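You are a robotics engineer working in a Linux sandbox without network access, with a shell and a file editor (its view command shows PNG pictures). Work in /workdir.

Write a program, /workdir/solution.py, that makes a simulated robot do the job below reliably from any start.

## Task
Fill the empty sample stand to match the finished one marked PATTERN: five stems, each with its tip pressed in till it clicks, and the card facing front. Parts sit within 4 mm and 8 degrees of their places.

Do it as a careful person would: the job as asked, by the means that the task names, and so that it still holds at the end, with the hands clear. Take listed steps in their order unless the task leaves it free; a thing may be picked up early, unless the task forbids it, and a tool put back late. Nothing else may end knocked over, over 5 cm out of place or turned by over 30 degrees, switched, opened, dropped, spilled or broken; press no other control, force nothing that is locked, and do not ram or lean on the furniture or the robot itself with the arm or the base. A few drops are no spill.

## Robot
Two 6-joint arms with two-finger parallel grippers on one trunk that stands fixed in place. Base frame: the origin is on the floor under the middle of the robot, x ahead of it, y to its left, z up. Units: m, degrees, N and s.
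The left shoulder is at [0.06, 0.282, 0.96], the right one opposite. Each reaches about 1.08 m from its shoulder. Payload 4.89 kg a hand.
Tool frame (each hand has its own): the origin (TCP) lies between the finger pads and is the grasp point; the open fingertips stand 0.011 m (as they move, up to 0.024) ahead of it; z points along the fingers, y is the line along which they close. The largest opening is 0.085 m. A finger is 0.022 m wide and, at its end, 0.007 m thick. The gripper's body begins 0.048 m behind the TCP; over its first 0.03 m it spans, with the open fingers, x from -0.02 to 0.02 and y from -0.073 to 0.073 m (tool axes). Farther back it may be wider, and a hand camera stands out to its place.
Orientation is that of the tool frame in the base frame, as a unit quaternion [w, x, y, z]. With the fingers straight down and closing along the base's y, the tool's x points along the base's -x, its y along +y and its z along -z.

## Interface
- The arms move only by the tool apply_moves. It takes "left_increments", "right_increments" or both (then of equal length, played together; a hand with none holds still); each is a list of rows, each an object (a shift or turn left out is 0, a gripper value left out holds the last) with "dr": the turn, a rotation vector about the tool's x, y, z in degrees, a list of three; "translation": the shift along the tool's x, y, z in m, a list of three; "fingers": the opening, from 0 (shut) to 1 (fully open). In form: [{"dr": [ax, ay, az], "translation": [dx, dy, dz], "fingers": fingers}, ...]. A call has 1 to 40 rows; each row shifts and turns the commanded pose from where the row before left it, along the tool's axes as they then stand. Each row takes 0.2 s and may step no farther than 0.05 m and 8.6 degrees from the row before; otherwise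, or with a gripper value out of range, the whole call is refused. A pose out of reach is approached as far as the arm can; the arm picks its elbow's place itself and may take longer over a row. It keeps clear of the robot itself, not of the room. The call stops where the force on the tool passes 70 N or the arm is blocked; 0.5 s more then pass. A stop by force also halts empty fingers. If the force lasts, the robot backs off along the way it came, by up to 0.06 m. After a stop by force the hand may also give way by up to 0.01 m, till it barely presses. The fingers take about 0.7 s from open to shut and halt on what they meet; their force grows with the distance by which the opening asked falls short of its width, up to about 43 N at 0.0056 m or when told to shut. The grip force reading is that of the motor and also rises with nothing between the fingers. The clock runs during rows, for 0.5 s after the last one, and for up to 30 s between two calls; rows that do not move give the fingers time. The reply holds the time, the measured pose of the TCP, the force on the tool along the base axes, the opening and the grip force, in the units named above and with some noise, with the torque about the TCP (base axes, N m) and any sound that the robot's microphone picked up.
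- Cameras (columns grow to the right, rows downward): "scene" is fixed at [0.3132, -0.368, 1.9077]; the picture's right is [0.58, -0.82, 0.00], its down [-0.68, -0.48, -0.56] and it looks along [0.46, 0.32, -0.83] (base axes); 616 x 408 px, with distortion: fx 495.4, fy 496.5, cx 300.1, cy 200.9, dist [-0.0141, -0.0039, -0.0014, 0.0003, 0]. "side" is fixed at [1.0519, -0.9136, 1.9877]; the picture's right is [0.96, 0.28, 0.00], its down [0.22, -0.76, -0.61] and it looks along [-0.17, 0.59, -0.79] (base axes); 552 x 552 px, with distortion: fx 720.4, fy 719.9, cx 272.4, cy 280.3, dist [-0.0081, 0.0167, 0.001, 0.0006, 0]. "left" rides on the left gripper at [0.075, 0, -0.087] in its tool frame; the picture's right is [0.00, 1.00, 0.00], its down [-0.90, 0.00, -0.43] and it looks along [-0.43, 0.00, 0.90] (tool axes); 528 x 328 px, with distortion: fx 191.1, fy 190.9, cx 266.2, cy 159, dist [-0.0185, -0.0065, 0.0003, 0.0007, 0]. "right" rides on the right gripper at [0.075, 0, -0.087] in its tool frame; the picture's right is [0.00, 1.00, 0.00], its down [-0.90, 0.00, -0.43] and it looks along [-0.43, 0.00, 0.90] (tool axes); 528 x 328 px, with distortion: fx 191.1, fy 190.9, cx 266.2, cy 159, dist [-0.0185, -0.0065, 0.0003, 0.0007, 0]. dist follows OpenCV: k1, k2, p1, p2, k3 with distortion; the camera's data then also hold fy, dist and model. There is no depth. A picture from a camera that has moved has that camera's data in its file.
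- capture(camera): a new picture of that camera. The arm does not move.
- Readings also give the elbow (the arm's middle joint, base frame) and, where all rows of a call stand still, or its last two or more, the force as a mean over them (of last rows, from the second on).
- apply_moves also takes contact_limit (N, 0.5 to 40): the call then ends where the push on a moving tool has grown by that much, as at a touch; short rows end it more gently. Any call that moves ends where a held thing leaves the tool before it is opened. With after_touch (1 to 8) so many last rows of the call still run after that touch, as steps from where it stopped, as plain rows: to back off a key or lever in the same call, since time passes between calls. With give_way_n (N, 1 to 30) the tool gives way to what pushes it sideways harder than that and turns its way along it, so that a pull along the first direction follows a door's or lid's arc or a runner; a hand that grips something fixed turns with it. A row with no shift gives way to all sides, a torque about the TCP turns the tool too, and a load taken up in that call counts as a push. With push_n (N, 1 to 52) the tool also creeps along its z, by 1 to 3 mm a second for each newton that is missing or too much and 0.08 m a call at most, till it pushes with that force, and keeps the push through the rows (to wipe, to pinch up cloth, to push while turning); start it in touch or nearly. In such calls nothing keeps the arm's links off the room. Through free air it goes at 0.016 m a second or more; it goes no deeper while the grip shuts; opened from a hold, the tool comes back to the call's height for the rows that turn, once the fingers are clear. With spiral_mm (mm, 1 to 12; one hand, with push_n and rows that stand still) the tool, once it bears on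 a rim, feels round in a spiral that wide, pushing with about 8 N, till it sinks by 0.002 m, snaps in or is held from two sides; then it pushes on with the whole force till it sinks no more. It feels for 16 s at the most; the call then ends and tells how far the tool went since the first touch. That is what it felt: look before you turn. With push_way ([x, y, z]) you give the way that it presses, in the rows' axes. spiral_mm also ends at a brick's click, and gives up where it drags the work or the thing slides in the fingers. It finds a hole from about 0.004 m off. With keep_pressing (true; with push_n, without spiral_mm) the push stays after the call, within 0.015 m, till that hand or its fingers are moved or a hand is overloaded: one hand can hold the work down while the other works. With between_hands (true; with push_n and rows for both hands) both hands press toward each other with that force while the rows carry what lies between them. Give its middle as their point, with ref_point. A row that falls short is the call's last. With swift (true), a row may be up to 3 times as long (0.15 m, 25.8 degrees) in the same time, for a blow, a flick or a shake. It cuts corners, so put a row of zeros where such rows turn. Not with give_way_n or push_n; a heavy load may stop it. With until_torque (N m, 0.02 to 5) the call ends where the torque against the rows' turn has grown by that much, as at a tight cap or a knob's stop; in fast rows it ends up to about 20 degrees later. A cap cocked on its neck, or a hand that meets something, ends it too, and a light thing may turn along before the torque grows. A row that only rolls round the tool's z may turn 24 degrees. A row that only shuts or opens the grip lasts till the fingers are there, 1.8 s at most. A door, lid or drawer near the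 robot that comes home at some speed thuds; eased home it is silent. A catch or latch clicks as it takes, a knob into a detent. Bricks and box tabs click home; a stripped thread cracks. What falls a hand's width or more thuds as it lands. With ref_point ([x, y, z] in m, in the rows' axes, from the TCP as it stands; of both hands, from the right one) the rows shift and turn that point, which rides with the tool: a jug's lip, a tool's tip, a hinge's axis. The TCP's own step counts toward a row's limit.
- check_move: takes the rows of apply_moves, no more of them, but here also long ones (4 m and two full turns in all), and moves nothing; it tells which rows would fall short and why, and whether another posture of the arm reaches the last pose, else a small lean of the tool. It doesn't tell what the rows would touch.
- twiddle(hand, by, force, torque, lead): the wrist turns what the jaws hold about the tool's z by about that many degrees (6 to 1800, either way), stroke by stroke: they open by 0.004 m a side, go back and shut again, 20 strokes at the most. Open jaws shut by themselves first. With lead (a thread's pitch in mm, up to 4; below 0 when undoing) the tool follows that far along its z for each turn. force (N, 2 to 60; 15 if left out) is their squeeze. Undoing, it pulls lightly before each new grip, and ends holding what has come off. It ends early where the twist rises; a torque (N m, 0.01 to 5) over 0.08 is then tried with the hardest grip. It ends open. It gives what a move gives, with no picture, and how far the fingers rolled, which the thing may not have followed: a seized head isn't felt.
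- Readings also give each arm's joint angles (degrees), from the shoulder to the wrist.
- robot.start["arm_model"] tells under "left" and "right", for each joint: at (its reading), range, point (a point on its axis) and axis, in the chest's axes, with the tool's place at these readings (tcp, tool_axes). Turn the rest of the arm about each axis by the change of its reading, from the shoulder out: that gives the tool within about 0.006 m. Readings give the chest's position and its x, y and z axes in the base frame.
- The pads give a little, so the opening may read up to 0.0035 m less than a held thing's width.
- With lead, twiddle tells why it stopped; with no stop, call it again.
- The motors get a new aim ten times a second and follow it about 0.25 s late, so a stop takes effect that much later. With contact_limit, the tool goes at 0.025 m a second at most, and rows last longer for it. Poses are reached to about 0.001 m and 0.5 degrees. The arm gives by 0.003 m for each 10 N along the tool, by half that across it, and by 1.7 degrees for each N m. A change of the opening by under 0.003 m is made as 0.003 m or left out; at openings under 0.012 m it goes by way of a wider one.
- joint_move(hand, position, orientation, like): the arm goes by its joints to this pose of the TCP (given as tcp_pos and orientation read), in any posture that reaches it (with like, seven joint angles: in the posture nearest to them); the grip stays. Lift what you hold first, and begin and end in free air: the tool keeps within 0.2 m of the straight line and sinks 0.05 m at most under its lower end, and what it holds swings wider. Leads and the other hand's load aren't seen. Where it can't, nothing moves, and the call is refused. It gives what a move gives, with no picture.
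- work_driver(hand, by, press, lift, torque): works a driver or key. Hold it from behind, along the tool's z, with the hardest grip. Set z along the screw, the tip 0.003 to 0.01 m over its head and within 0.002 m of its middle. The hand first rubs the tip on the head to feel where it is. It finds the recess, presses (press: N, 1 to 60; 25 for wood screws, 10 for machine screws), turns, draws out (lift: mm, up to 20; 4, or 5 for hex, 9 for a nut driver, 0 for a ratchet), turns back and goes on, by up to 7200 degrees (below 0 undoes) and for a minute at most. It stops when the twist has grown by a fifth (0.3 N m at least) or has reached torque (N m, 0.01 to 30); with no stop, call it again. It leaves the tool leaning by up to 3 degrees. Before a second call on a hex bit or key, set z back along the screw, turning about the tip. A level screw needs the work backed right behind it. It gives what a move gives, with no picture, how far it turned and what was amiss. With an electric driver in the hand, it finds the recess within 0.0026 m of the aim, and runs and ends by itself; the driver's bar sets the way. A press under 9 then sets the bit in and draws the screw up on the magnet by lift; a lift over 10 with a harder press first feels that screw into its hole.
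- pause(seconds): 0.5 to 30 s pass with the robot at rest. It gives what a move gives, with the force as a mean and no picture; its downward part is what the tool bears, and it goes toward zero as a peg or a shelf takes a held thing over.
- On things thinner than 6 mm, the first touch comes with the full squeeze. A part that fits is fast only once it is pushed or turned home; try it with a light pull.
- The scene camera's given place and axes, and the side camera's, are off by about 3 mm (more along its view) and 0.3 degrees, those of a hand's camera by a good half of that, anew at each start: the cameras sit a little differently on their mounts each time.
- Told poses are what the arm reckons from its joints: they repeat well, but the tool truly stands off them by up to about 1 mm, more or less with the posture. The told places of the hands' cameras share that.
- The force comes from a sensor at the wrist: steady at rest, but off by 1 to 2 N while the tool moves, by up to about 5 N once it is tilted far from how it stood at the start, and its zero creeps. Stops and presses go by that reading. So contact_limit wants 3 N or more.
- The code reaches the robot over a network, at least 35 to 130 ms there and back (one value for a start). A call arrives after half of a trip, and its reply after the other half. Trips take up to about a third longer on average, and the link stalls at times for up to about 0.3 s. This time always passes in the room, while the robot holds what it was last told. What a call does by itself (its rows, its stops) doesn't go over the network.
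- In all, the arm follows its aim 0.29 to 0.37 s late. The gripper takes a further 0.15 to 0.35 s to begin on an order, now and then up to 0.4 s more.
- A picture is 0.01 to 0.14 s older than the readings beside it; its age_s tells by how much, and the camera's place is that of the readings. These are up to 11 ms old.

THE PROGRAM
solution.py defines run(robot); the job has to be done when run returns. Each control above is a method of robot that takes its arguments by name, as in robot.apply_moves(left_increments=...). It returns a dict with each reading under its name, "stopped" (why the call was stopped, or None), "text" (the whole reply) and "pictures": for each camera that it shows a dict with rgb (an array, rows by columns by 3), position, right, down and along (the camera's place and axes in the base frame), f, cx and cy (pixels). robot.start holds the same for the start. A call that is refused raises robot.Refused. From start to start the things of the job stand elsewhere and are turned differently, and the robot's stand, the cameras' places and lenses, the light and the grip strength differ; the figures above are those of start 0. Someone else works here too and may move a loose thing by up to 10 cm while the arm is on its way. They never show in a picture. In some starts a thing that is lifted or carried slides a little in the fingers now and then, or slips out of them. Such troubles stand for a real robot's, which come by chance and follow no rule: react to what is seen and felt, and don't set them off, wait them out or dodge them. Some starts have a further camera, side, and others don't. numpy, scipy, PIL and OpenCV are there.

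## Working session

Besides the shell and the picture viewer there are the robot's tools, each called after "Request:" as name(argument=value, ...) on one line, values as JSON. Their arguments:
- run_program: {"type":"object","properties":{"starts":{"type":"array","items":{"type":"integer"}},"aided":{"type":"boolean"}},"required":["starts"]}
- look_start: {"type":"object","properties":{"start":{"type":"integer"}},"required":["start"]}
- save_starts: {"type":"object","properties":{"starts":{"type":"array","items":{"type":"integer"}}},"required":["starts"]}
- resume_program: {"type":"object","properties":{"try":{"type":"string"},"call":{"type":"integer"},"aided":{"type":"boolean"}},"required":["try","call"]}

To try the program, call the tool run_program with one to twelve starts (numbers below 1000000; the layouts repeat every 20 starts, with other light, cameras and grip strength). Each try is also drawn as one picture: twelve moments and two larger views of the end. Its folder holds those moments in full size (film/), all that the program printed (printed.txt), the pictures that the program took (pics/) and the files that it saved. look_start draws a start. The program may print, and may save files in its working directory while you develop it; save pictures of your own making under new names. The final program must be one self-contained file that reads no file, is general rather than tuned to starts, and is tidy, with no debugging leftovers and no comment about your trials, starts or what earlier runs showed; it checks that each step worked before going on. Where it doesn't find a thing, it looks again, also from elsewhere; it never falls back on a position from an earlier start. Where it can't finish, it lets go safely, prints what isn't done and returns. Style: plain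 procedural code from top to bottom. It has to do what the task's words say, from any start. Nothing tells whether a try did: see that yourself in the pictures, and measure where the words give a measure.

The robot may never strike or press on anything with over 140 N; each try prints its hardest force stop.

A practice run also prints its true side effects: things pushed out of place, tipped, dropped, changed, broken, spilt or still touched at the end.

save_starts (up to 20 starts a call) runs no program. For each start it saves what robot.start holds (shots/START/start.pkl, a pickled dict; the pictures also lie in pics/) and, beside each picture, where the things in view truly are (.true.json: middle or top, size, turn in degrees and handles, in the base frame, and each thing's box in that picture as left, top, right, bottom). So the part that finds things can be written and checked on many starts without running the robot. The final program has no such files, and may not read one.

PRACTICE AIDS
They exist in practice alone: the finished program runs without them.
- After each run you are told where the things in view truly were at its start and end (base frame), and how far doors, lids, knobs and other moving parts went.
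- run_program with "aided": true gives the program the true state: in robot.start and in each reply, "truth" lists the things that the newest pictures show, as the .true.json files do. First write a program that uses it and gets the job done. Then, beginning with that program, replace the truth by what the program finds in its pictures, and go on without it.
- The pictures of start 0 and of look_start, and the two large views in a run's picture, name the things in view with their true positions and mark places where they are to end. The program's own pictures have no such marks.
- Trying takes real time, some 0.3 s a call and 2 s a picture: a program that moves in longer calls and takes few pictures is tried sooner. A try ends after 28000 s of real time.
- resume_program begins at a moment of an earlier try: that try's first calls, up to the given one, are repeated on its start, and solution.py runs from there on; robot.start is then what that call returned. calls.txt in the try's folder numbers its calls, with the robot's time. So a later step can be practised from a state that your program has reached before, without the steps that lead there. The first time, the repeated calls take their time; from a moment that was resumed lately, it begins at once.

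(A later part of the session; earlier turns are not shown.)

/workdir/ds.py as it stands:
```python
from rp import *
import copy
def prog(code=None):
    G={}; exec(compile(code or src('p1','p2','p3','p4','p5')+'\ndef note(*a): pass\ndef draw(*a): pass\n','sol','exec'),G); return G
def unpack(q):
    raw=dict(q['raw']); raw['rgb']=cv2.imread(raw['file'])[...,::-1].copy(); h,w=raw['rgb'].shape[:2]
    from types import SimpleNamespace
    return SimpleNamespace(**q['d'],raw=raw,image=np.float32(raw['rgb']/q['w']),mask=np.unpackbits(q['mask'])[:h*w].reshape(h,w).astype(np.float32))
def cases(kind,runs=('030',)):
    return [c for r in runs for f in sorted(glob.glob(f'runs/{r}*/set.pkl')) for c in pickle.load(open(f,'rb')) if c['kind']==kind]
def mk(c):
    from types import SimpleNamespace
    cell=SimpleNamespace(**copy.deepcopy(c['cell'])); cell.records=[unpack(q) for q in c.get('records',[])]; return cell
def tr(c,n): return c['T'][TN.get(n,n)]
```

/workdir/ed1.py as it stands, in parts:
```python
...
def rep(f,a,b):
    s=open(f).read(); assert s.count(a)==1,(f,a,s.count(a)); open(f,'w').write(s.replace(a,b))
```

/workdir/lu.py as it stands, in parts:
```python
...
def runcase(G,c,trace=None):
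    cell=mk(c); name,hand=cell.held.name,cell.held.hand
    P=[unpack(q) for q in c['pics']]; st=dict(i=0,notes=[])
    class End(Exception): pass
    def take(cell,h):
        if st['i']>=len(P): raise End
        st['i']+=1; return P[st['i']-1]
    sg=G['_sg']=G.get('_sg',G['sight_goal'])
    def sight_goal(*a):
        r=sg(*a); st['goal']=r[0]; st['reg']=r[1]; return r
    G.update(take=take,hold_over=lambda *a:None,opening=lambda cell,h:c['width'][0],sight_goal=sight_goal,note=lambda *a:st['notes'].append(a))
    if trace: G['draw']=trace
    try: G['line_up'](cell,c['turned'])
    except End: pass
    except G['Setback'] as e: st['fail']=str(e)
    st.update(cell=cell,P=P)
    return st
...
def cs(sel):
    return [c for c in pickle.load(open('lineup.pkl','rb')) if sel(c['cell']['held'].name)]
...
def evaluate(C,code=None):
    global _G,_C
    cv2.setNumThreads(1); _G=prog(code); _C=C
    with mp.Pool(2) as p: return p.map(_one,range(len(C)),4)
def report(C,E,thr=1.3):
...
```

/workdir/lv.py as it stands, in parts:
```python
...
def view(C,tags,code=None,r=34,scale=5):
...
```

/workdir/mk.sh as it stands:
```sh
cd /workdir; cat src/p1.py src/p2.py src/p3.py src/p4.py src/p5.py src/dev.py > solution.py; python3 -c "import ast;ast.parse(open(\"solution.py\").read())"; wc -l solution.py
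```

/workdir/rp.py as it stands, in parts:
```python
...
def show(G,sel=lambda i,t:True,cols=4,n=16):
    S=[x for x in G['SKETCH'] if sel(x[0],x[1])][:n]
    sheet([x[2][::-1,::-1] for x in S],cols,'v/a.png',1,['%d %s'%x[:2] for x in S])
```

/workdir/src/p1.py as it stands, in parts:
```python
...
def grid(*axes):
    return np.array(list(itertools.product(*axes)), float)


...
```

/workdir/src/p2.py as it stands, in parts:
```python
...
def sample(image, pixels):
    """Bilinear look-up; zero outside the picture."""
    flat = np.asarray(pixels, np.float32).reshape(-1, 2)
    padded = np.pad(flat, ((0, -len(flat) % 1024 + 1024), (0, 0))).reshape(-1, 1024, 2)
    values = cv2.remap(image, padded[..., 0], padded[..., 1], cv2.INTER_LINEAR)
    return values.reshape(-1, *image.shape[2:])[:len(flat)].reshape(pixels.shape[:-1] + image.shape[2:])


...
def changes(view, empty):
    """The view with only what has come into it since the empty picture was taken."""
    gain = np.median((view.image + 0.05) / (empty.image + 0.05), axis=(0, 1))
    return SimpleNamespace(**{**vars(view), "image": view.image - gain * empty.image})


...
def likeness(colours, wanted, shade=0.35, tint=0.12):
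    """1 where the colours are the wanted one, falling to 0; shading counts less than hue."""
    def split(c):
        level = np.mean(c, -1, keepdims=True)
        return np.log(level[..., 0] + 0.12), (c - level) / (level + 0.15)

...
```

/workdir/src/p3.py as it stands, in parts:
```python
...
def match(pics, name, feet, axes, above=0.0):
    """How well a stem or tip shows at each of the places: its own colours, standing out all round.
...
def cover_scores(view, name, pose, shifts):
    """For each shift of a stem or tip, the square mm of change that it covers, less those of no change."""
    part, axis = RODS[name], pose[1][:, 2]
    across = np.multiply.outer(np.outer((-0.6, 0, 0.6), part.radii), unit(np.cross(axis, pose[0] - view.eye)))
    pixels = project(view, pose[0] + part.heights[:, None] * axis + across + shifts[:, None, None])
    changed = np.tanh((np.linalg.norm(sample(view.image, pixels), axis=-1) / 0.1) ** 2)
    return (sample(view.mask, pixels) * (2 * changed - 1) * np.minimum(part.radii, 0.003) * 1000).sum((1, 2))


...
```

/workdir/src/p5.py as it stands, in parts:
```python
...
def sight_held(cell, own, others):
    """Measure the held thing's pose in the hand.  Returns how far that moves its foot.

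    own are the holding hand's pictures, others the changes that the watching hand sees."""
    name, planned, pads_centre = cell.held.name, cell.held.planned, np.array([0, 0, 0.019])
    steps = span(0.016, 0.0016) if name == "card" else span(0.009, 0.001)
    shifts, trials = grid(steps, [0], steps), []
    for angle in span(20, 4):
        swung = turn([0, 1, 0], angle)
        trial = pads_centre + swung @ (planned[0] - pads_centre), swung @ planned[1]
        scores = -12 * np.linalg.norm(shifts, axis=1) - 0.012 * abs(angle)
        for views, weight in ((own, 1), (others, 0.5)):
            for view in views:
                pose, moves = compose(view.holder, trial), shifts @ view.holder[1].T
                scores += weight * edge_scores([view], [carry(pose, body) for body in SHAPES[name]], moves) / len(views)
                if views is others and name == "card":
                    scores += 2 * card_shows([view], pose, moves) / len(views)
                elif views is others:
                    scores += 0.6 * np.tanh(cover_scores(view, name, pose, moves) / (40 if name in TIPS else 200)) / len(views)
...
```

```bash
cd /workdir; export OMP_NUM_THREADS=1 OPENBLAS_NUM_THREADS=1; cat > t74.py <<'E'
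import glob,re,collections,numpy as np
by=collections.defaultdict(list)
for f in sorted(glob.glob('runs/03[134]*/notes.txt')):
    L=open(f).read().split('\n'); last=None; ly=None
    for l in L:
        m=re.match(r'\d+ pick (card|\w+ stem|\w+ \w+|steel ball tip) (left|right) (\w+) (\S+)',l)
        if m: pk=(m[3],float(m[4]))
        m=re.match(r'\d+ sight (\w+ stem|\w+ \w+|steel ball tip) (\S+) \[',l)
        if m and 'card' not in l: ly=float(m[2])
        m=re.match(r'\d+ held (card|\w+ stem|\w+ \w+|steel ball tip) (\S+) (\S+) (\S+) \[(.*?)\] \[(.*?)\]',l)
        if m: last=(m[1],float(m[2]),float(m[3]),*map(float,m[5].split()),*map(float,m[6].split()),f[14:17],l.split()[0])
        if ' peck ' in l and last:
            by[('stem' if 'stem' in last[0] else last[0])].append(last[1:]+pk); last=None
for k,v in sorted(by.items()):
    a=np.array([x[:8] for x in v]); print(k,len(v),'med',np.median(a,0).round(1),'sd',a.std(0).round(1),'minscore',np.sort(a[:,0])[:4])
    print('    big',[(x[8]+':'+x[9],x[1],x[2],x[4],x[6]) for x in v if abs(x[2])>3 or abs(x[4])>3 or abs(x[6])>5])
E
python3 t74.py
```

```text
card 54 med [ 0.9  0.  -1.2  0.1 -0.9  0.1  0.6  0.1] sd [0.3 0.5 1.4 1.6 3.2 0.7 0.9 0.3] minscore [0.375 0.546 0.55  0.596]
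    big [('192:931', -4.0, -1.2, -6.5, 0.419), ('196:372', 0.0, -1.8, -4.3, 1.4), ('196:399', 0.0, -2.4, -6.5, 1.5), ('196:447', 0.0, -2.2, -7.5, 1.4), ('196:474', 0.0, -2.2, -7.6, 1.4), ('196:525', 0.0, -2.2, -7.0, 1.4), ('196:633', 0.0, -2.3, -3.5, 1.5), ('196:684', 0.0, -2.5, -3.3, 1.7), ('196:711', 0.0, -2.3, -4.1, 1.5), ('196:765', 0.0, -2.4, -5.1, 1.7), ('196:798', 0.0, -2.5, -6.9, 1.5), ('196:999', 0.0, -2.9, -10.6, 1.8), ('196:1029', 0.0, -3.0, -10.4, 1.8), ('196:1077', 0.0, -2.9, -10.0, 1.8), ('210:416', 0.0, -1.0, -8.3, 0.56)]
flocked tip 29 med [ 0.8  0.  -0.3  0.1  0.5  0.6 -0.   0. ] sd [0.2 0.7 2.1 0.4 1.  1.  0.8 0. ] minscore [0.494 0.549 0.565 0.614]
    big [('214:254', 0.0, -10.4, 2.9, -0.094)]
lip brush 31 med [ 1.6  0.  -1.4  0.1  0.9  0.1  0.5  0. ] sd [0.1 1.  1.1 0.3 1.  0.8 1.6 0. ] minscore [1.3 1.4 1.4 1.5]
    big [('192:576', 0.0, -3.8, 1.3, 0.127), ('193:356', 0.0, -3.6, 0.675, 2.9), ('211:349', 0.0, -3.7, -0.136, 0.579)]
mascara brush 32 med [ 1.6  0.  -2.2 -0.   1.2  0.4 -0.2  0. ] sd [0.2 1.5 1.5 0.6 1.3 1.8 1.9 0. ] minscore [1.1 1.1 1.2 1.4]
    big [('187:240', 0.0, -4.0, 1.9, 1.3), ('198:420', 0.0, -3.2, 1.7, 1.2), ('191:420', 0.0, -3.1, 1.8, -0.764), ('195:255', -8.0, 0.651, 2.0, -7.6), ('195:375', 0.0, -3.2, 1.7, 0.333), ('196:187', 0.0, -3.8, 2.3, 0.125), ('209:215', 0.0, -3.7, 2.0, 2.0), ('210:238', 0.0, -3.4, 0.367, -0.773), ('211:404', 0.0, 2.1, -4.7, 0.085), ('215:188', 0.0, -4.2, 2.5, 1.4)]
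silicone tip 31 med [ 1.3  0.  -1.  -0.1  1.3 -1.2 -0.4  0. ] sd [0.4 3.  1.6 0.6 1.  2.8 3.3 0.1] minscore [0.484 0.543 0.613 0.62 ]
    big [('187:273', 0.0, -3.1, 0.924, 1.0), ('191:267', 0.0, -3.0, 3.1, 0.073), ('197:332', 0.0, -3.3, 0.755, -1.9), ('210:269', -4.0, -2.2, 1.3, -5.8), ('213:290', -16.0, 3.0, -0.524, -17.8), ('214:222', 0.0, -3.1, 1.7, -3.0), ('215:220', 0.0, -3.4, 3.0, 1.1)]
steel ball tip 29 med [ 0.8  0.  -0.4 -0.1  0.2 -0.  -0.2  0. ] sd [0.1 0.  1.  0.5 1.  1.1 0.4 0. ] minscore [0.646 0.663 0.663 0.669]
    big [('192:501', 0.0, -0.565, -3.6, 0.474)]
stem 152 med [ 1.4  0.  -0.   0.   0.4  0.  -0.4  0. ] sd [0.1 0.  1.2 0.3 0.7 0.5 0.8 0. ] minscore [1.  1.1 1.1 1.2]
    big [('199:158', 0.0, 3.3, 0.592, -1.3), ('194:67', 0.0, -3.2, 0.375, 1.4), ('214:658', 0.0, -3.6, 0.81, 1.1), ('214:686', 0.0, -5.4, 2.1, -1.3)]
```

```bash
cd /workdir; export OMP_NUM_THREADS=1 OPENBLAS_NUM_THREADS=1; cp -r src src_old8; cat > e53.py <<'E'
from ed1 import *
rep('p2','''    return SimpleNamespace(**{**vars(view), "image": view.image - gain * empty.image})''','''    return SimpleNamespace(**{**vars(view), "image": view.image - gain * empty.image, "backdrop": empty.image})''')
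rep('p3','''    """For each shift of a stem or tip, the square mm of change that it covers, less those of no change."""''',
'''    """For each shift of a stem or tip, the square mm of change that it covers, less those where it would show."""''')
rep('p3','''    return (sample(view.mask, pixels) * (2 * changed - 1) * np.minimum(part.radii, 0.003) * 1000).sum((1, 2))''',
'''    missing = (1 - changed) * (1 - likeness(sample(view.backdrop, pixels), 0.8 * part.colours, 0.4, 0.05))
    return (sample(view.mask, pixels) * (changed - missing) * np.minimum(part.radii, 0.003) * 1000).sum((1, 2))''')
rep('p5','''        scores = -12 * np.linalg.norm(shifts, axis=1) - 0.012 * abs(angle)''','''        scores = -0.012 * abs(angle) - 0.35 * (np.linalg.norm(shifts - usual, axis=1) / steps[-1]) ** 1.5''')
rep('p5','''    shifts, trials = grid(steps, [0], steps), []''','''    shifts, usual, trials = grid(steps, [0], steps), np.array([0, 0, -0.001]), []''')
E
cat ed1.py; python3 e53.py; time python3 lu.py
```

```text
import re
def sub(f,a,b,new):
    s=open(f).read(); i=s.index(a); j=s.index(b,i) if b else len(s); open(f,'w').write(s[:i]+new+s[j:])
def rep(f,a,b):
    s=open(f).read(); assert s.count(a)==1,(f,a,s.count(a)); open(f,'w').write(s.replace(a,b))
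181:469 lip right err [-1.4  0.2] held [-0.7  0.2  1. ] goal [0.7 0. ] plan [ 1.8  0.5 -0. ] reg [-0.3 -0.4 -0. ] 6 
182:254 ste right err [-0.8 -1.3] held [-0.8 -0.1  0. ] goal [0.  1.3] plan [ 0.4 -0.  -0.6] reg [-0.1 -0.1  0.8] 6 
183:178 mas right err [ 0.3 -1.4] held [ 0.1 -0.3  0.5] goal [-0.2  1.1] plan [ 1.6  0.1 -1.2] reg [-0.6  0.1 -0.8] 10 
184:229 flo right err [ 0.4 -1.3] held [-0.2 -0.2 -0.4] goal [-0.6  1.1] plan [-0.2 -0.2  0.9] reg [-0.1  0.  -0.4] 6 
185:179 mas right err [-0.1 -1.8] held [-0.3 -1.7  0.4] goal [-0.2  0. ] plan [ 1.9 -1.  -2.3] reg [-0.5  0.  -0.6] 6 
186:231 flo right err [ 0.8 -1.8] held [-0.2 -1.3 -0.4] goal [-1.   0.5] plan [-1.3 -0.8 -0.3] reg [-0.4  0.2 -0.7] 10 
188:284 flo right err [ 1.2 -0.8] held [ 1.2 -0.8 -0.4] goal [-0.1  0. ] plan [ 0.4 -0.4 -0.6] reg [-0.4  0.1 -0.5] 6 
189:208 mas right err [0.3 1.5] held [ 0.6 -0.   0.5] goal [ 0.2 -1.5] plan [ 3.1 -0.5 -0.7] reg [-1.3  0.5 -0.3] 6 
192:493 ste right err [ 0.1 -0.6] held [ 0.1 -0.3 -3.4] goal [-0.   0.3] plan [0.6 0.2 0.2] reg [-0.   0.1  0.5] 6 
195:179 mas right err [-0.  0.] held [ 0.1 -0.2 -7.2] goal [ 0.1 -0.2] plan [ 0.6 -0.5 -8.7] reg [-1.3  0.3 -0.6] 6 
195:247 mas right err [0.4 0.6] held [-1.4  0.7 -6.9] goal [-1.8  0.1] plan [ 0.   0.4 -9. ] reg [0.5 0.8 0.4] 6 
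195:463 ste right err [-1.4 -1. ] held [-2.7 -0.8 -0.4] goal [-1.3  0.2] plan [-2.4 -0.4  0.4] reg [ 0.3  0.3 -0. ] 10 
197:321 sil right err [-1.9 -0.3] held [-2.   0.6  1.4] goal [-0.1  0.9] plan [1.8 0.3 0.6] reg [0.1 0.2 0.3] 8 
209:311 flo right err [ 0.6 -1.7] held [0.3 0.2 0.5] goal [-0.3  1.9] plan [ 0.5  0.4 -2.2] reg [-0.   0.1 -0.3] 6 
210:261 sil right err [-0.7 -0.4] held [-1.4 -0.1  3. ] goal [-0.7  0.3] plan [ 2.2 -0.1  1.4] reg [-0.2  0.2 -0.3] 6 
211:241 sil right err [ 1.6 -0.3] held [ 0.3 -0.7  1.1] goal [-1.4 -0.4] plan [-0.  -0.6 -0.8] reg [-0.5 -0.1 -0.6] 6 
214:214 sil right err [-0.4 -0.3] held [-1.9 -0.7  2.3] goal [-1.4 -0.4] plan [ 1.9 -0.8  0.4] reg [-1.1  0.2 -0.3] 6 
214:246 flo right err [-9.6 -0.2] held [-10.1  -1.5   3.6] goal [-0.4 -1.3] plan [ 0.4 -1.4  0.6] reg [-0.6 -0.2 -0.5] 6 
mascara brush   31 rms [0.4  0.66 1.09 1.92 0.68 1.77 0.89 0.76] mean [ 0.1 -0.2 -0.1  1.8 -0.2 -1.2 -0.6  0. ]
silicone tip    30 rms [0.64 0.58 1.31 1.58 0.56 1.32 0.74 0.69] mean [-0.1 -0.2  1.1  1.3 -0.1 -0.2 -0.2  0.2]
lip brush       30 rms [0.56 0.56 0.77 1.6  0.78 1.18 0.85 0.75] mean [ 0.2 -0.2  0.4  1.3 -0.3 -0.3 -0.1  0. ]
flocked tip     28 rms [0.78 0.76 0.96 1.38 0.65 0.68 0.6  0.73] mean [ 0.3 -0.4  0.6  0.4 -0.4  0.2 -0.3 -0.1]
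steel ball tip  28 rms [0.52 0.66 0.94 1.08 0.69 0.62 0.73 0.62] mean [-0.  -0.4  0.   0.4 -0.1  0.  -0.1  0.2]Traceback (most recent call last):
  File "/workdir/e53.py", line 2, in <module>
    rep('p2','''    return SimpleNamespace(**{**vars(view), "image": view.image - gain * empty.image})''','''    return SimpleNamespace(**{**vars(view), "image": view.image - gain * empty.image, "backdrop": empty.image})''')
    ~~~^^^^^^^^^^^^^^^^^^^^^^^^^^^^^^^^^^^^^^^^^^^^^^^^^^^^^^^^^^^^^^^^^^^^^^^^^^^^^^^^^^^^^^^^^^^^^^^^^^^^^^^^^^^^^^^^^^^^^^^^^^^^^^^^^^^^^^^^^^^^^^^^^^^^^^^^^^^^^^^^^^^^^^^^^^^^^^^^^^^^^^^^^^^^^^^^^^^^^^^^^^^^^^^^^^^^^^^^^
  File "/workdir/ed1.py", line 5, in rep
    s=open(f).read(); assert s.count(a)==1,(f,a,s.count(a)); open(f,'w').write(s.replace(a,b))
      ~~~~^^^
FileNotFoundError: [Errno 2] No such file or directory: 'p2'

real	1m9.601s
user	2m12.616s
sys	0m0.960s
```

```bash
cd /workdir; export OMP_NUM_THREADS=1 OPENBLAS_NUM_THREADS=1; cat > ed1.py <<'E'
import re
def _p(f): return f'/workdir/src/{f}.py' if '.' not in f else f
def sub(f,a,b,new):
    f=_p(f); s=open(f).read(); i=s.index(a); j=s.index(b,i) if b else len(s); open(f,'w').write(s[:i]+new+s[j:])
def rep(f,a,b):
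    f=_p(f); s=open(f).read(); assert s.count(a)==1,(f,a,s.count(a)); open(f,'w').write(s.replace(a,b))
E
python3 e53.py; time python3 lu.py | cut -c1-140
```

```text
181:469 lip right err [-1.4  0.2] held [-0.7  0.2  1. ] goal [0.7 0. ] plan [ 1.8  0.5 -0. ] reg [-0.3 -0.4 -0. ] 6 
182:254 ste right err [-0.8 -1.3] held [-0.8 -0.1  0. ] goal [0.  1.3] plan [ 0.4 -0.  -0.6] reg [-0.1 -0.1  0.8] 6 
183:178 mas right err [ 0.3 -1.4] held [ 0.1 -0.3  0.5] goal [-0.2  1.1] plan [ 1.6  0.1 -1.2] reg [-0.6  0.1 -0.8] 10 
184:229 flo right err [ 0.3 -1.4] held [-0.3 -0.3 -0.2] goal [-0.6  1.1] plan [-0.2 -0.2  0.9] reg [-0.1  0.  -0.4] 6 
185:179 mas right err [-0.1 -1.6] held [-0.3 -1.6  0.3] goal [-0.2  0. ] plan [ 1.9 -1.  -2.3] reg [-0.5  0.  -0.6] 6 
198:406 mas right err [ 1.7 -0.3] held [ 0.6 -0.3 -0.6] goal [-1.1  0. ] plan [ 2.  -0.1 -2.2] reg [ 0.1  0.3 -0.1] 6 
188:284 flo right err [ 1.2 -0.8] held [ 1.2 -0.8 -0.4] goal [-0.1  0. ] plan [ 0.4 -0.4 -0.6] reg [-0.4  0.1 -0.5] 6 
189:208 mas right err [0.3 1.5] held [ 0.6 -0.   0.5] goal [ 0.2 -1.5] plan [ 3.1 -0.5 -0.7] reg [-1.3  0.5 -0.3] 6 
189:322 ste right err [-0.5 -1.3] held [-0.3 -2.   1.1] goal [ 0.2 -0.8] plan [ 1.1 -1.7  0. ] reg [-0.6 -0.2  0.1] 6 
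191:259 sil right err [1.8 1. ] held [1.3 0.1 0.4] goal [-0.5 -0.9] plan [ 2.1 -0.2 -2.4] reg [-0.1  0.4  0.3] 6 
195:179 mas right err [-0.  0.] held [ 0.1 -0.2 -7.2] goal [ 0.1 -0.2] plan [ 0.6 -0.5 -8.7] reg [-1.3  0.3 -0.6] 6 
195:247 mas right err [0.4 0.6] held [-1.4  0.7 -6.9] goal [-1.8  0.1] plan [ 0.   0.4 -9. ] reg [0.5 0.8 0.4] 6 
209:311 flo right err [ 0.6 -1.7] held [0.3 0.2 0.5] goal [-0.3  1.9] plan [ 0.5  0.4 -2.2] reg [-0.   0.1 -0.3] 6 
210:261 sil right err [-0.7 -0.4] held [-1.4 -0.1  3. ] goal [-0.7  0.3] plan [ 2.2 -0.1  1.4] reg [-0.2  0.2 -0.3] 6 
211:241 sil right err [ 1.6 -0.3] held [ 0.3 -0.7  1.1] goal [-1.4 -0.4] plan [-0.  -0.6 -0.8] reg [-0.5 -0.1 -0.6] 6 
211:396 mas left err [-1.1  1.1] held [-0.4 -0.3  5.1] goal [ 0.7 -1.5] plan [-2.1 -0.9  4.1] reg [0.6 0.3 0.9] 6 
214:214 sil right err [-0.4 -0.3] held [-1.9 -0.7  2.3] goal [-1.4 -0.4] plan [ 1.9 -0.8  0.4] reg [-1.1  0.2 -0.3] 6 
214:731 ste right err [-0.2 -0.2] held [-0.3 -0.9  2. ] goal [-0.1 -0.7] plan [ 1.2 -0.8  1.3] reg [-1.  -0.2 -0.8] 8 
mascara brush   31 rms [0.53 0.65 1.21 1.9  0.67 1.77 0.89 0.76] mean [ 0.1 -0.2  0.1  1.8 -0.2 -1.2 -0.6  0. ]
silicone tip    30 rms [0.67 0.58 1.3  1.59 0.57 1.32 0.74 0.69] mean [-0.1 -0.2  1.   1.3 -0.1 -0.2 -0.2  0.2]
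lip brush       30 rms [0.58 0.56 0.73 1.55 0.78 1.23 0.85 0.75] mean [ 0.1 -0.1  0.4  1.  -0.3 -0.3 -0.1  0. ]
flocked tip     28 rms [0.53 0.71 0.87 1.41 0.62 0.7  0.6  0.73] mean [ 0.3 -0.4  0.7  0.4 -0.3  0.2 -0.3 -0.1]
steel ball tip  28 rms [0.47 0.62 0.73 1.02 0.68 0.67 0.73 0.62] mean [-0.1 -0.3  0.1  0.4 -0.1  0.  -0.1  0.2]
real	1m4.390s
user	2m4.446s
sys	0m0.539s
```

```bash
cd /workdir; export OMP_NUM_THREADS=1 OPENBLAS_NUM_THREADS=1; cat > e54.py <<'E'
from ed1 import *
rep('p5','''0.35 * (np.linalg.norm(shifts - usual, axis=1) / steps[-1]) ** 1.5''','''0.25 * ((shifts / steps[-1]) ** 2).sum(1)''')
rep('p5','''    shifts, usual, trials = grid(steps, [0], steps), np.array([0, 0, -0.001]), []''','''    shifts, trials = grid(steps, [0], steps), []''')
E
python3 e54.py; cat > t75.py <<'E'
from lu import *
C=cs(lambda n:True); E=evaluate(C); report(C,E,1.7)
E
time python3 t75.py | cut -c1-150
```

```text
multiprocessing.pool.RemoteTraceback: 
"""
Traceback (most recent call last):
  File "/workdir/lu.py", line 37, in _one
    st=runcase(_G,_C[i]); return errs(_G,_C[i],st)
  File "/workdir/lu.py", line 16, in runcase
    try: G['line_up'](cell,c['turned'])
         ~~~~~~~~~~~~^^^^^^^^^^^^^^^^^^
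  File "sol", line 1768, in line_up
  File "/workdir/lu.py", line 13, in sight_goal
    r=sg(*a); st['goal']=r[0]; st['reg']=r[1]; return r
  File "sol", line 1691, in sight_goal
AttributeError: 'types.SimpleNamespace' object has no attribute 'card_to'. Did you mean: 'card_in'?
"""

The above exception was the direct cause of the following exception:

Traceback (most recent call last):
  File "/workdir/t75.py", line 2, in <module>
    C=cs(lambda n:True); E=evaluate(C); report(C,E,1.7)
                           ~~~~~~~~^^^
  File "/workdir/lu.py", line 41, in evaluate
    with mp.Pool(2) as p: return p.map(_one,range(len(C)),4)
                                 ~~~~~^^^^^^^^^^^^^^^^^^^^^^
AttributeError: 'types.SimpleNamespace' object has no attribute 'card_to'

real	2m30.254s
user	4m46.891s
sys	0m1.538s
```

```bash
cd /workdir; export OMP_NUM_THREADS=1 OPENBLAS_NUM_THREADS=1; sed -i 's/cell=mk(c); name,hand=/cell=mk(c); cell.card_to="stand"; name,hand=/' lu.py; time python3 t75.py | cut -c1-150
```

```text
180:731 car right err [ 0.6 -0.3] held [-0.9  0.6 -2. ] goal [-1.5  1. ] plan [-0.8  2.9  0.6] reg [-0.7 -1.3 -0.2] 10 
182:52 pin left err [-0.1 -0.8] held [ 0.6 -0.2  2.2] goal [0.7 0.6] plan [ 1.9 -0.6  0.9] reg [ 0.   1.3 -0.1] 6 
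182:74 whi left err [-1.5 -1.4] held [-1.6 -0.3  1.7] goal [-0.1  1.1] plan [ 0.5 -0.7  0.4] reg [-0.3  0.3  0.3] 6 
182:140 gre left err [ 0.2 -0.5] held [-0.3 -0.3  2.3] goal [-0.5  0.2] plan [ 0.8 -0.7  1.8] reg [-0.8  0.6  0.4] 6 
182:346 car right err [-0.8  1.8] held [-1.9  1.   0.2] goal [-1.1 -0.8] plan [-1.6 -1.9  0.5] reg [ 2.4 -0.7 -0.6] 8 
182:379 car right err [-1.   1.9] held [-1.8  1.3 -0.9] goal [-0.8 -0.6] plan [-1.5 -1.3 -0.4] reg [ 2.3 -0.8 -0.3] 6 
184:80 whi left err [-0.9 -1.5] held [-1.6 -0.7  0.8] goal [-0.8  0.8] plan [ 0.6 -0.4  0.6] reg [1.4 0.4 0.4] 6 
199:233 sil right err [ 0.  -0.7] held [ 0.7  0.  -2.2] goal [0.6 0.7] plan [ 1.  -0.5 -1.9] reg [0.  0.2 0.6] 6 
199:363 car right err [-0.   0.6] held [ 0.2 -0.1 -2.3] goal [ 0.2 -0.7] plan [ 0.5 -0.2 -0.5] reg [ 0.2  0.6 -0.8] 6 
188:151 gre left err [-2.2  0.5] held [-2.   0.3  1.1] goal [ 0.2 -0.1] plan [-0.9  0.4  0.5] reg [0.5 0.3 0.2] 6 
189:138 gol left err [-1.5  0.9] held [-0.7  0.4  0.2] goal [ 0.8 -0.5] plan [-0.6  0.2 -0.8] reg [1.8 1.1 0.7] 6 
189:475 car right err [-1.2  1.2] held [ 0.5  0.5 -2.2] goal [ 1.7 -0.7] plan [ 0.8 -0.9  0. ] reg [-0.9  0.  -1.3] 2 
191:259 sil right err [1.8 1. ] held [1.3 0.1 0.4] goal [-0.5 -0.9] plan [ 2.1 -0.2 -2.4] reg [-0.1  0.4  0.3] 6 
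192:493 ste right err [ 0.2 -0.7] held [ 0.1 -0.4 -2.8] goal [-0.   0.3] plan [0.6 0.2 0.2] reg [-0.   0.1  0.5] 6 
192:692 car right err [-1.   0.4] held [-0.2 -0.4  2.1] goal [ 0.8 -0.8] plan [ 0.5 -1.2 15. ] reg [-0.2  0.3 -0.2] 8 
192:770 car right err [-0.4  0.9] held [0.5 0.4 2.1] goal [ 1.  -0.5] plan [ 1.1 -0.7 14.6] reg [-0.4  0.1 -0.7] 6 
192:818 car right err [-0.2  1.5] held [0.2 0.6 3. ] goal [ 0.3 -0.9] plan [ 0.9 -0.4 15.2] reg [-0.4  0.4 -0.7] 8 
192:923 car right err [-1.5  0.4] held [-0.8 -0.2 -2. ] goal [ 0.7 -0.6] plan [-0.2 -2.2  5.9] reg [-0.5  0.6 -0.7] 6 
193:299 ste right err [-0.5  0.2] held [-0.7 -0.1 -3.5] goal [-0.2 -0.3] plan [ 0.4 -0.7 -0.3] reg [-0.6 -0.2  0.3] 6 
195:179 mas right err [-0.  0.] held [ 0.1 -0.2 -7.2] goal [ 0.1 -0.2] plan [ 0.6 -0.5 -8.7] reg [-1.3  0.3 -0.6] 6 
195:247 mas right err [0.4 0.6] held [-1.4  0.7 -6.9] goal [-1.8  0.1] plan [ 0.   0.4 -9. ] reg [0.5 0.8 0.4] 6 
195:542 car right err [-0.5  2.2] held [-0.6  0.2 -0.2] goal [-0. -2.] plan [-0.2 -2.   0.4] reg [ 1.5  0.9 -0. ] 2 
197:321 sil right err [-1.9 -0.3] held [-2.   0.6  1.4] goal [-0.1  0.9] plan [1.8 0.3 0.6] reg [0.1 0.2 0.3] 8 
197:578 car right err [-0.7  0.8] held [-1.2 -0.3 10.3] goal [-0.5 -1.1] plan [-0.5 -4.6 24.4] reg [ 0.5 -0.1 -0.4] 6 
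197:625 car right err [-6.2 -4.2] held [-6.4 -4.7  6.3] goal [-0.3 -0.5] plan [-7.5 -3.5 24.7] reg [ 0.7  0.3 -0.2] 8 
197:679 car right err [ 2.6 -1.7] held [ 1.7 -1.   5.8] goal [-0.9  0.7] plan [ 0.2 -4.6 23.7] reg [ 0.9  0.2 -0.2] 10 
197:733 car right err [ 3.6 -2.7] held [ 2.7 -2.5  4.8] goal [-0.9  0.2] plan [ 1.9 -4.5 23.9] reg [ 0.3  0.3 -0. ] 8 
208:201 gre right err [-2.  -0.7] held [-0.4  0.1  0.2] goal [1.6 0.8] plan [ 1.1 -0.1 -0.6] reg [-0.5  0.5 -1. ] 6 
209:311 flo right err [ 0.6 -1.7] held [0.3 0.2 0.5] goal [-0.3  1.9] plan [ 0.5  0.4 -2.2] reg [-0.   0.1 -0.3] 6 
210:261 sil right err [-0.7 -0.4] held [-1.4 -0.1  3. ] goal [-0.7  0.3] plan [ 2.2 -0.1  1.4] reg [-0.2  0.2 -0.3] 6 
211:53 pin left err [2.5 0.5] held [ 1.1 -0.8 -1.6] goal [-1.3 -1.3] plan [ 0.  -0.4 -0.5] reg [0.4 0.4 0.5] 6 
212:101 blu left err [-1.8  0.2] held [-1.3  1.2  0.3] goal [0.6 1. ] plan [-0.7  1.2 -0.1] reg [1.  0.2 0.2] 6 
213:128 gol left err [-1.4 -1.3] held [-1.9 -0.7  0.5] goal [-0.5  0.6] plan [-1.9 -0.3  0.2] reg [1.6 0.5 1. ] 6 
213:411 car right err [-0.9  1.7] held [ 0.3  2.  -0.1] goal [1.2 0.2] plan [0.5 1.7 0.5] reg [-1.3 -0.5 -2.1] 10 
214:214 sil right err [-0.4 -0.3] held [-1.9 -0.7  2.3] goal [-1.4 -0.4] plan [ 1.9 -0.8  0.4] reg [-1.1  0.2 -0.3] 6 
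214:647 whi right err [-3.2 -0.9] held [-1.3 -1.4  3.5] goal [ 1.9 -0.5] plan [ 1.9 -1.5  2.8] reg [-0.2  0.1 -0.5] 6 
214:675 blu right err [-3.1  0.7] held [-1.8 -1.1  2.5] goal [ 1.4 -1.7] plan [ 4.2 -0.9  0.3] reg [ 0.6  0.6 -0.1] 8 
214:703 gol right err [-4.2  1.1] held [-0.8 -0.6  3.9] goal [ 3.4 -1.7] plan [ 1.6 -0.7  1.1] reg [-0.4  0.3 -0.6] 8 
stem            147 rms [0.86 0.61 0.88 1.41 0.57 0.65 0.99 0.7 ] mean [-0.2 -0.   0.3 -0.5  0.  -0.1 -0.5  0.1]
mascara brush   31 rms [0.41 0.62 1.09 1.9  0.69 1.78 0.89 0.76] mean [ 0.1 -0.2 -0.1  1.8 -0.2 -1.2 -0.6  0. ]
silicone tip    30 rms [0.71 0.6  1.38 1.58 0.56 1.29 0.74 0.69] mean [-0.1 -0.2  1.1  1.3 -0.1 -0.2 -0.2  0.2]
lip brush       30 rms [0.56 0.56 0.76 1.59 0.78 1.18 0.85 0.75] mean [ 0.1 -0.2  0.4  1.1 -0.3 -0.3 -0.1  0. ]
flocked tip     28 rms [0.59 0.71 0.87 1.41 0.62 0.7  0.6  0.73] mean [ 0.3 -0.4  0.4  0.5 -0.3  0.1 -0.3 -0. ]
card            40 rms [0.99 1.07 1.55 0.98 1.85 1.89 0.78 0.9 ] mean [-0.2  0.3 -0.2  0.4 -0.7  0.7 -0.  -0.5]
steel ball tip  28 rms [0.44 0.66 1.09 1.08 0.68 0.62 0.73 0.62] mean [ 0.  -0.4 -0.   0.4 -0.1  0.  -0.1  0.2]
real	3m33.521s
user	6m52.760s
sys	0m1.408s
```

```bash
cd /workdir; sh mk.sh; pgrep -fa python | head
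```

```text
2063 solution.py
```

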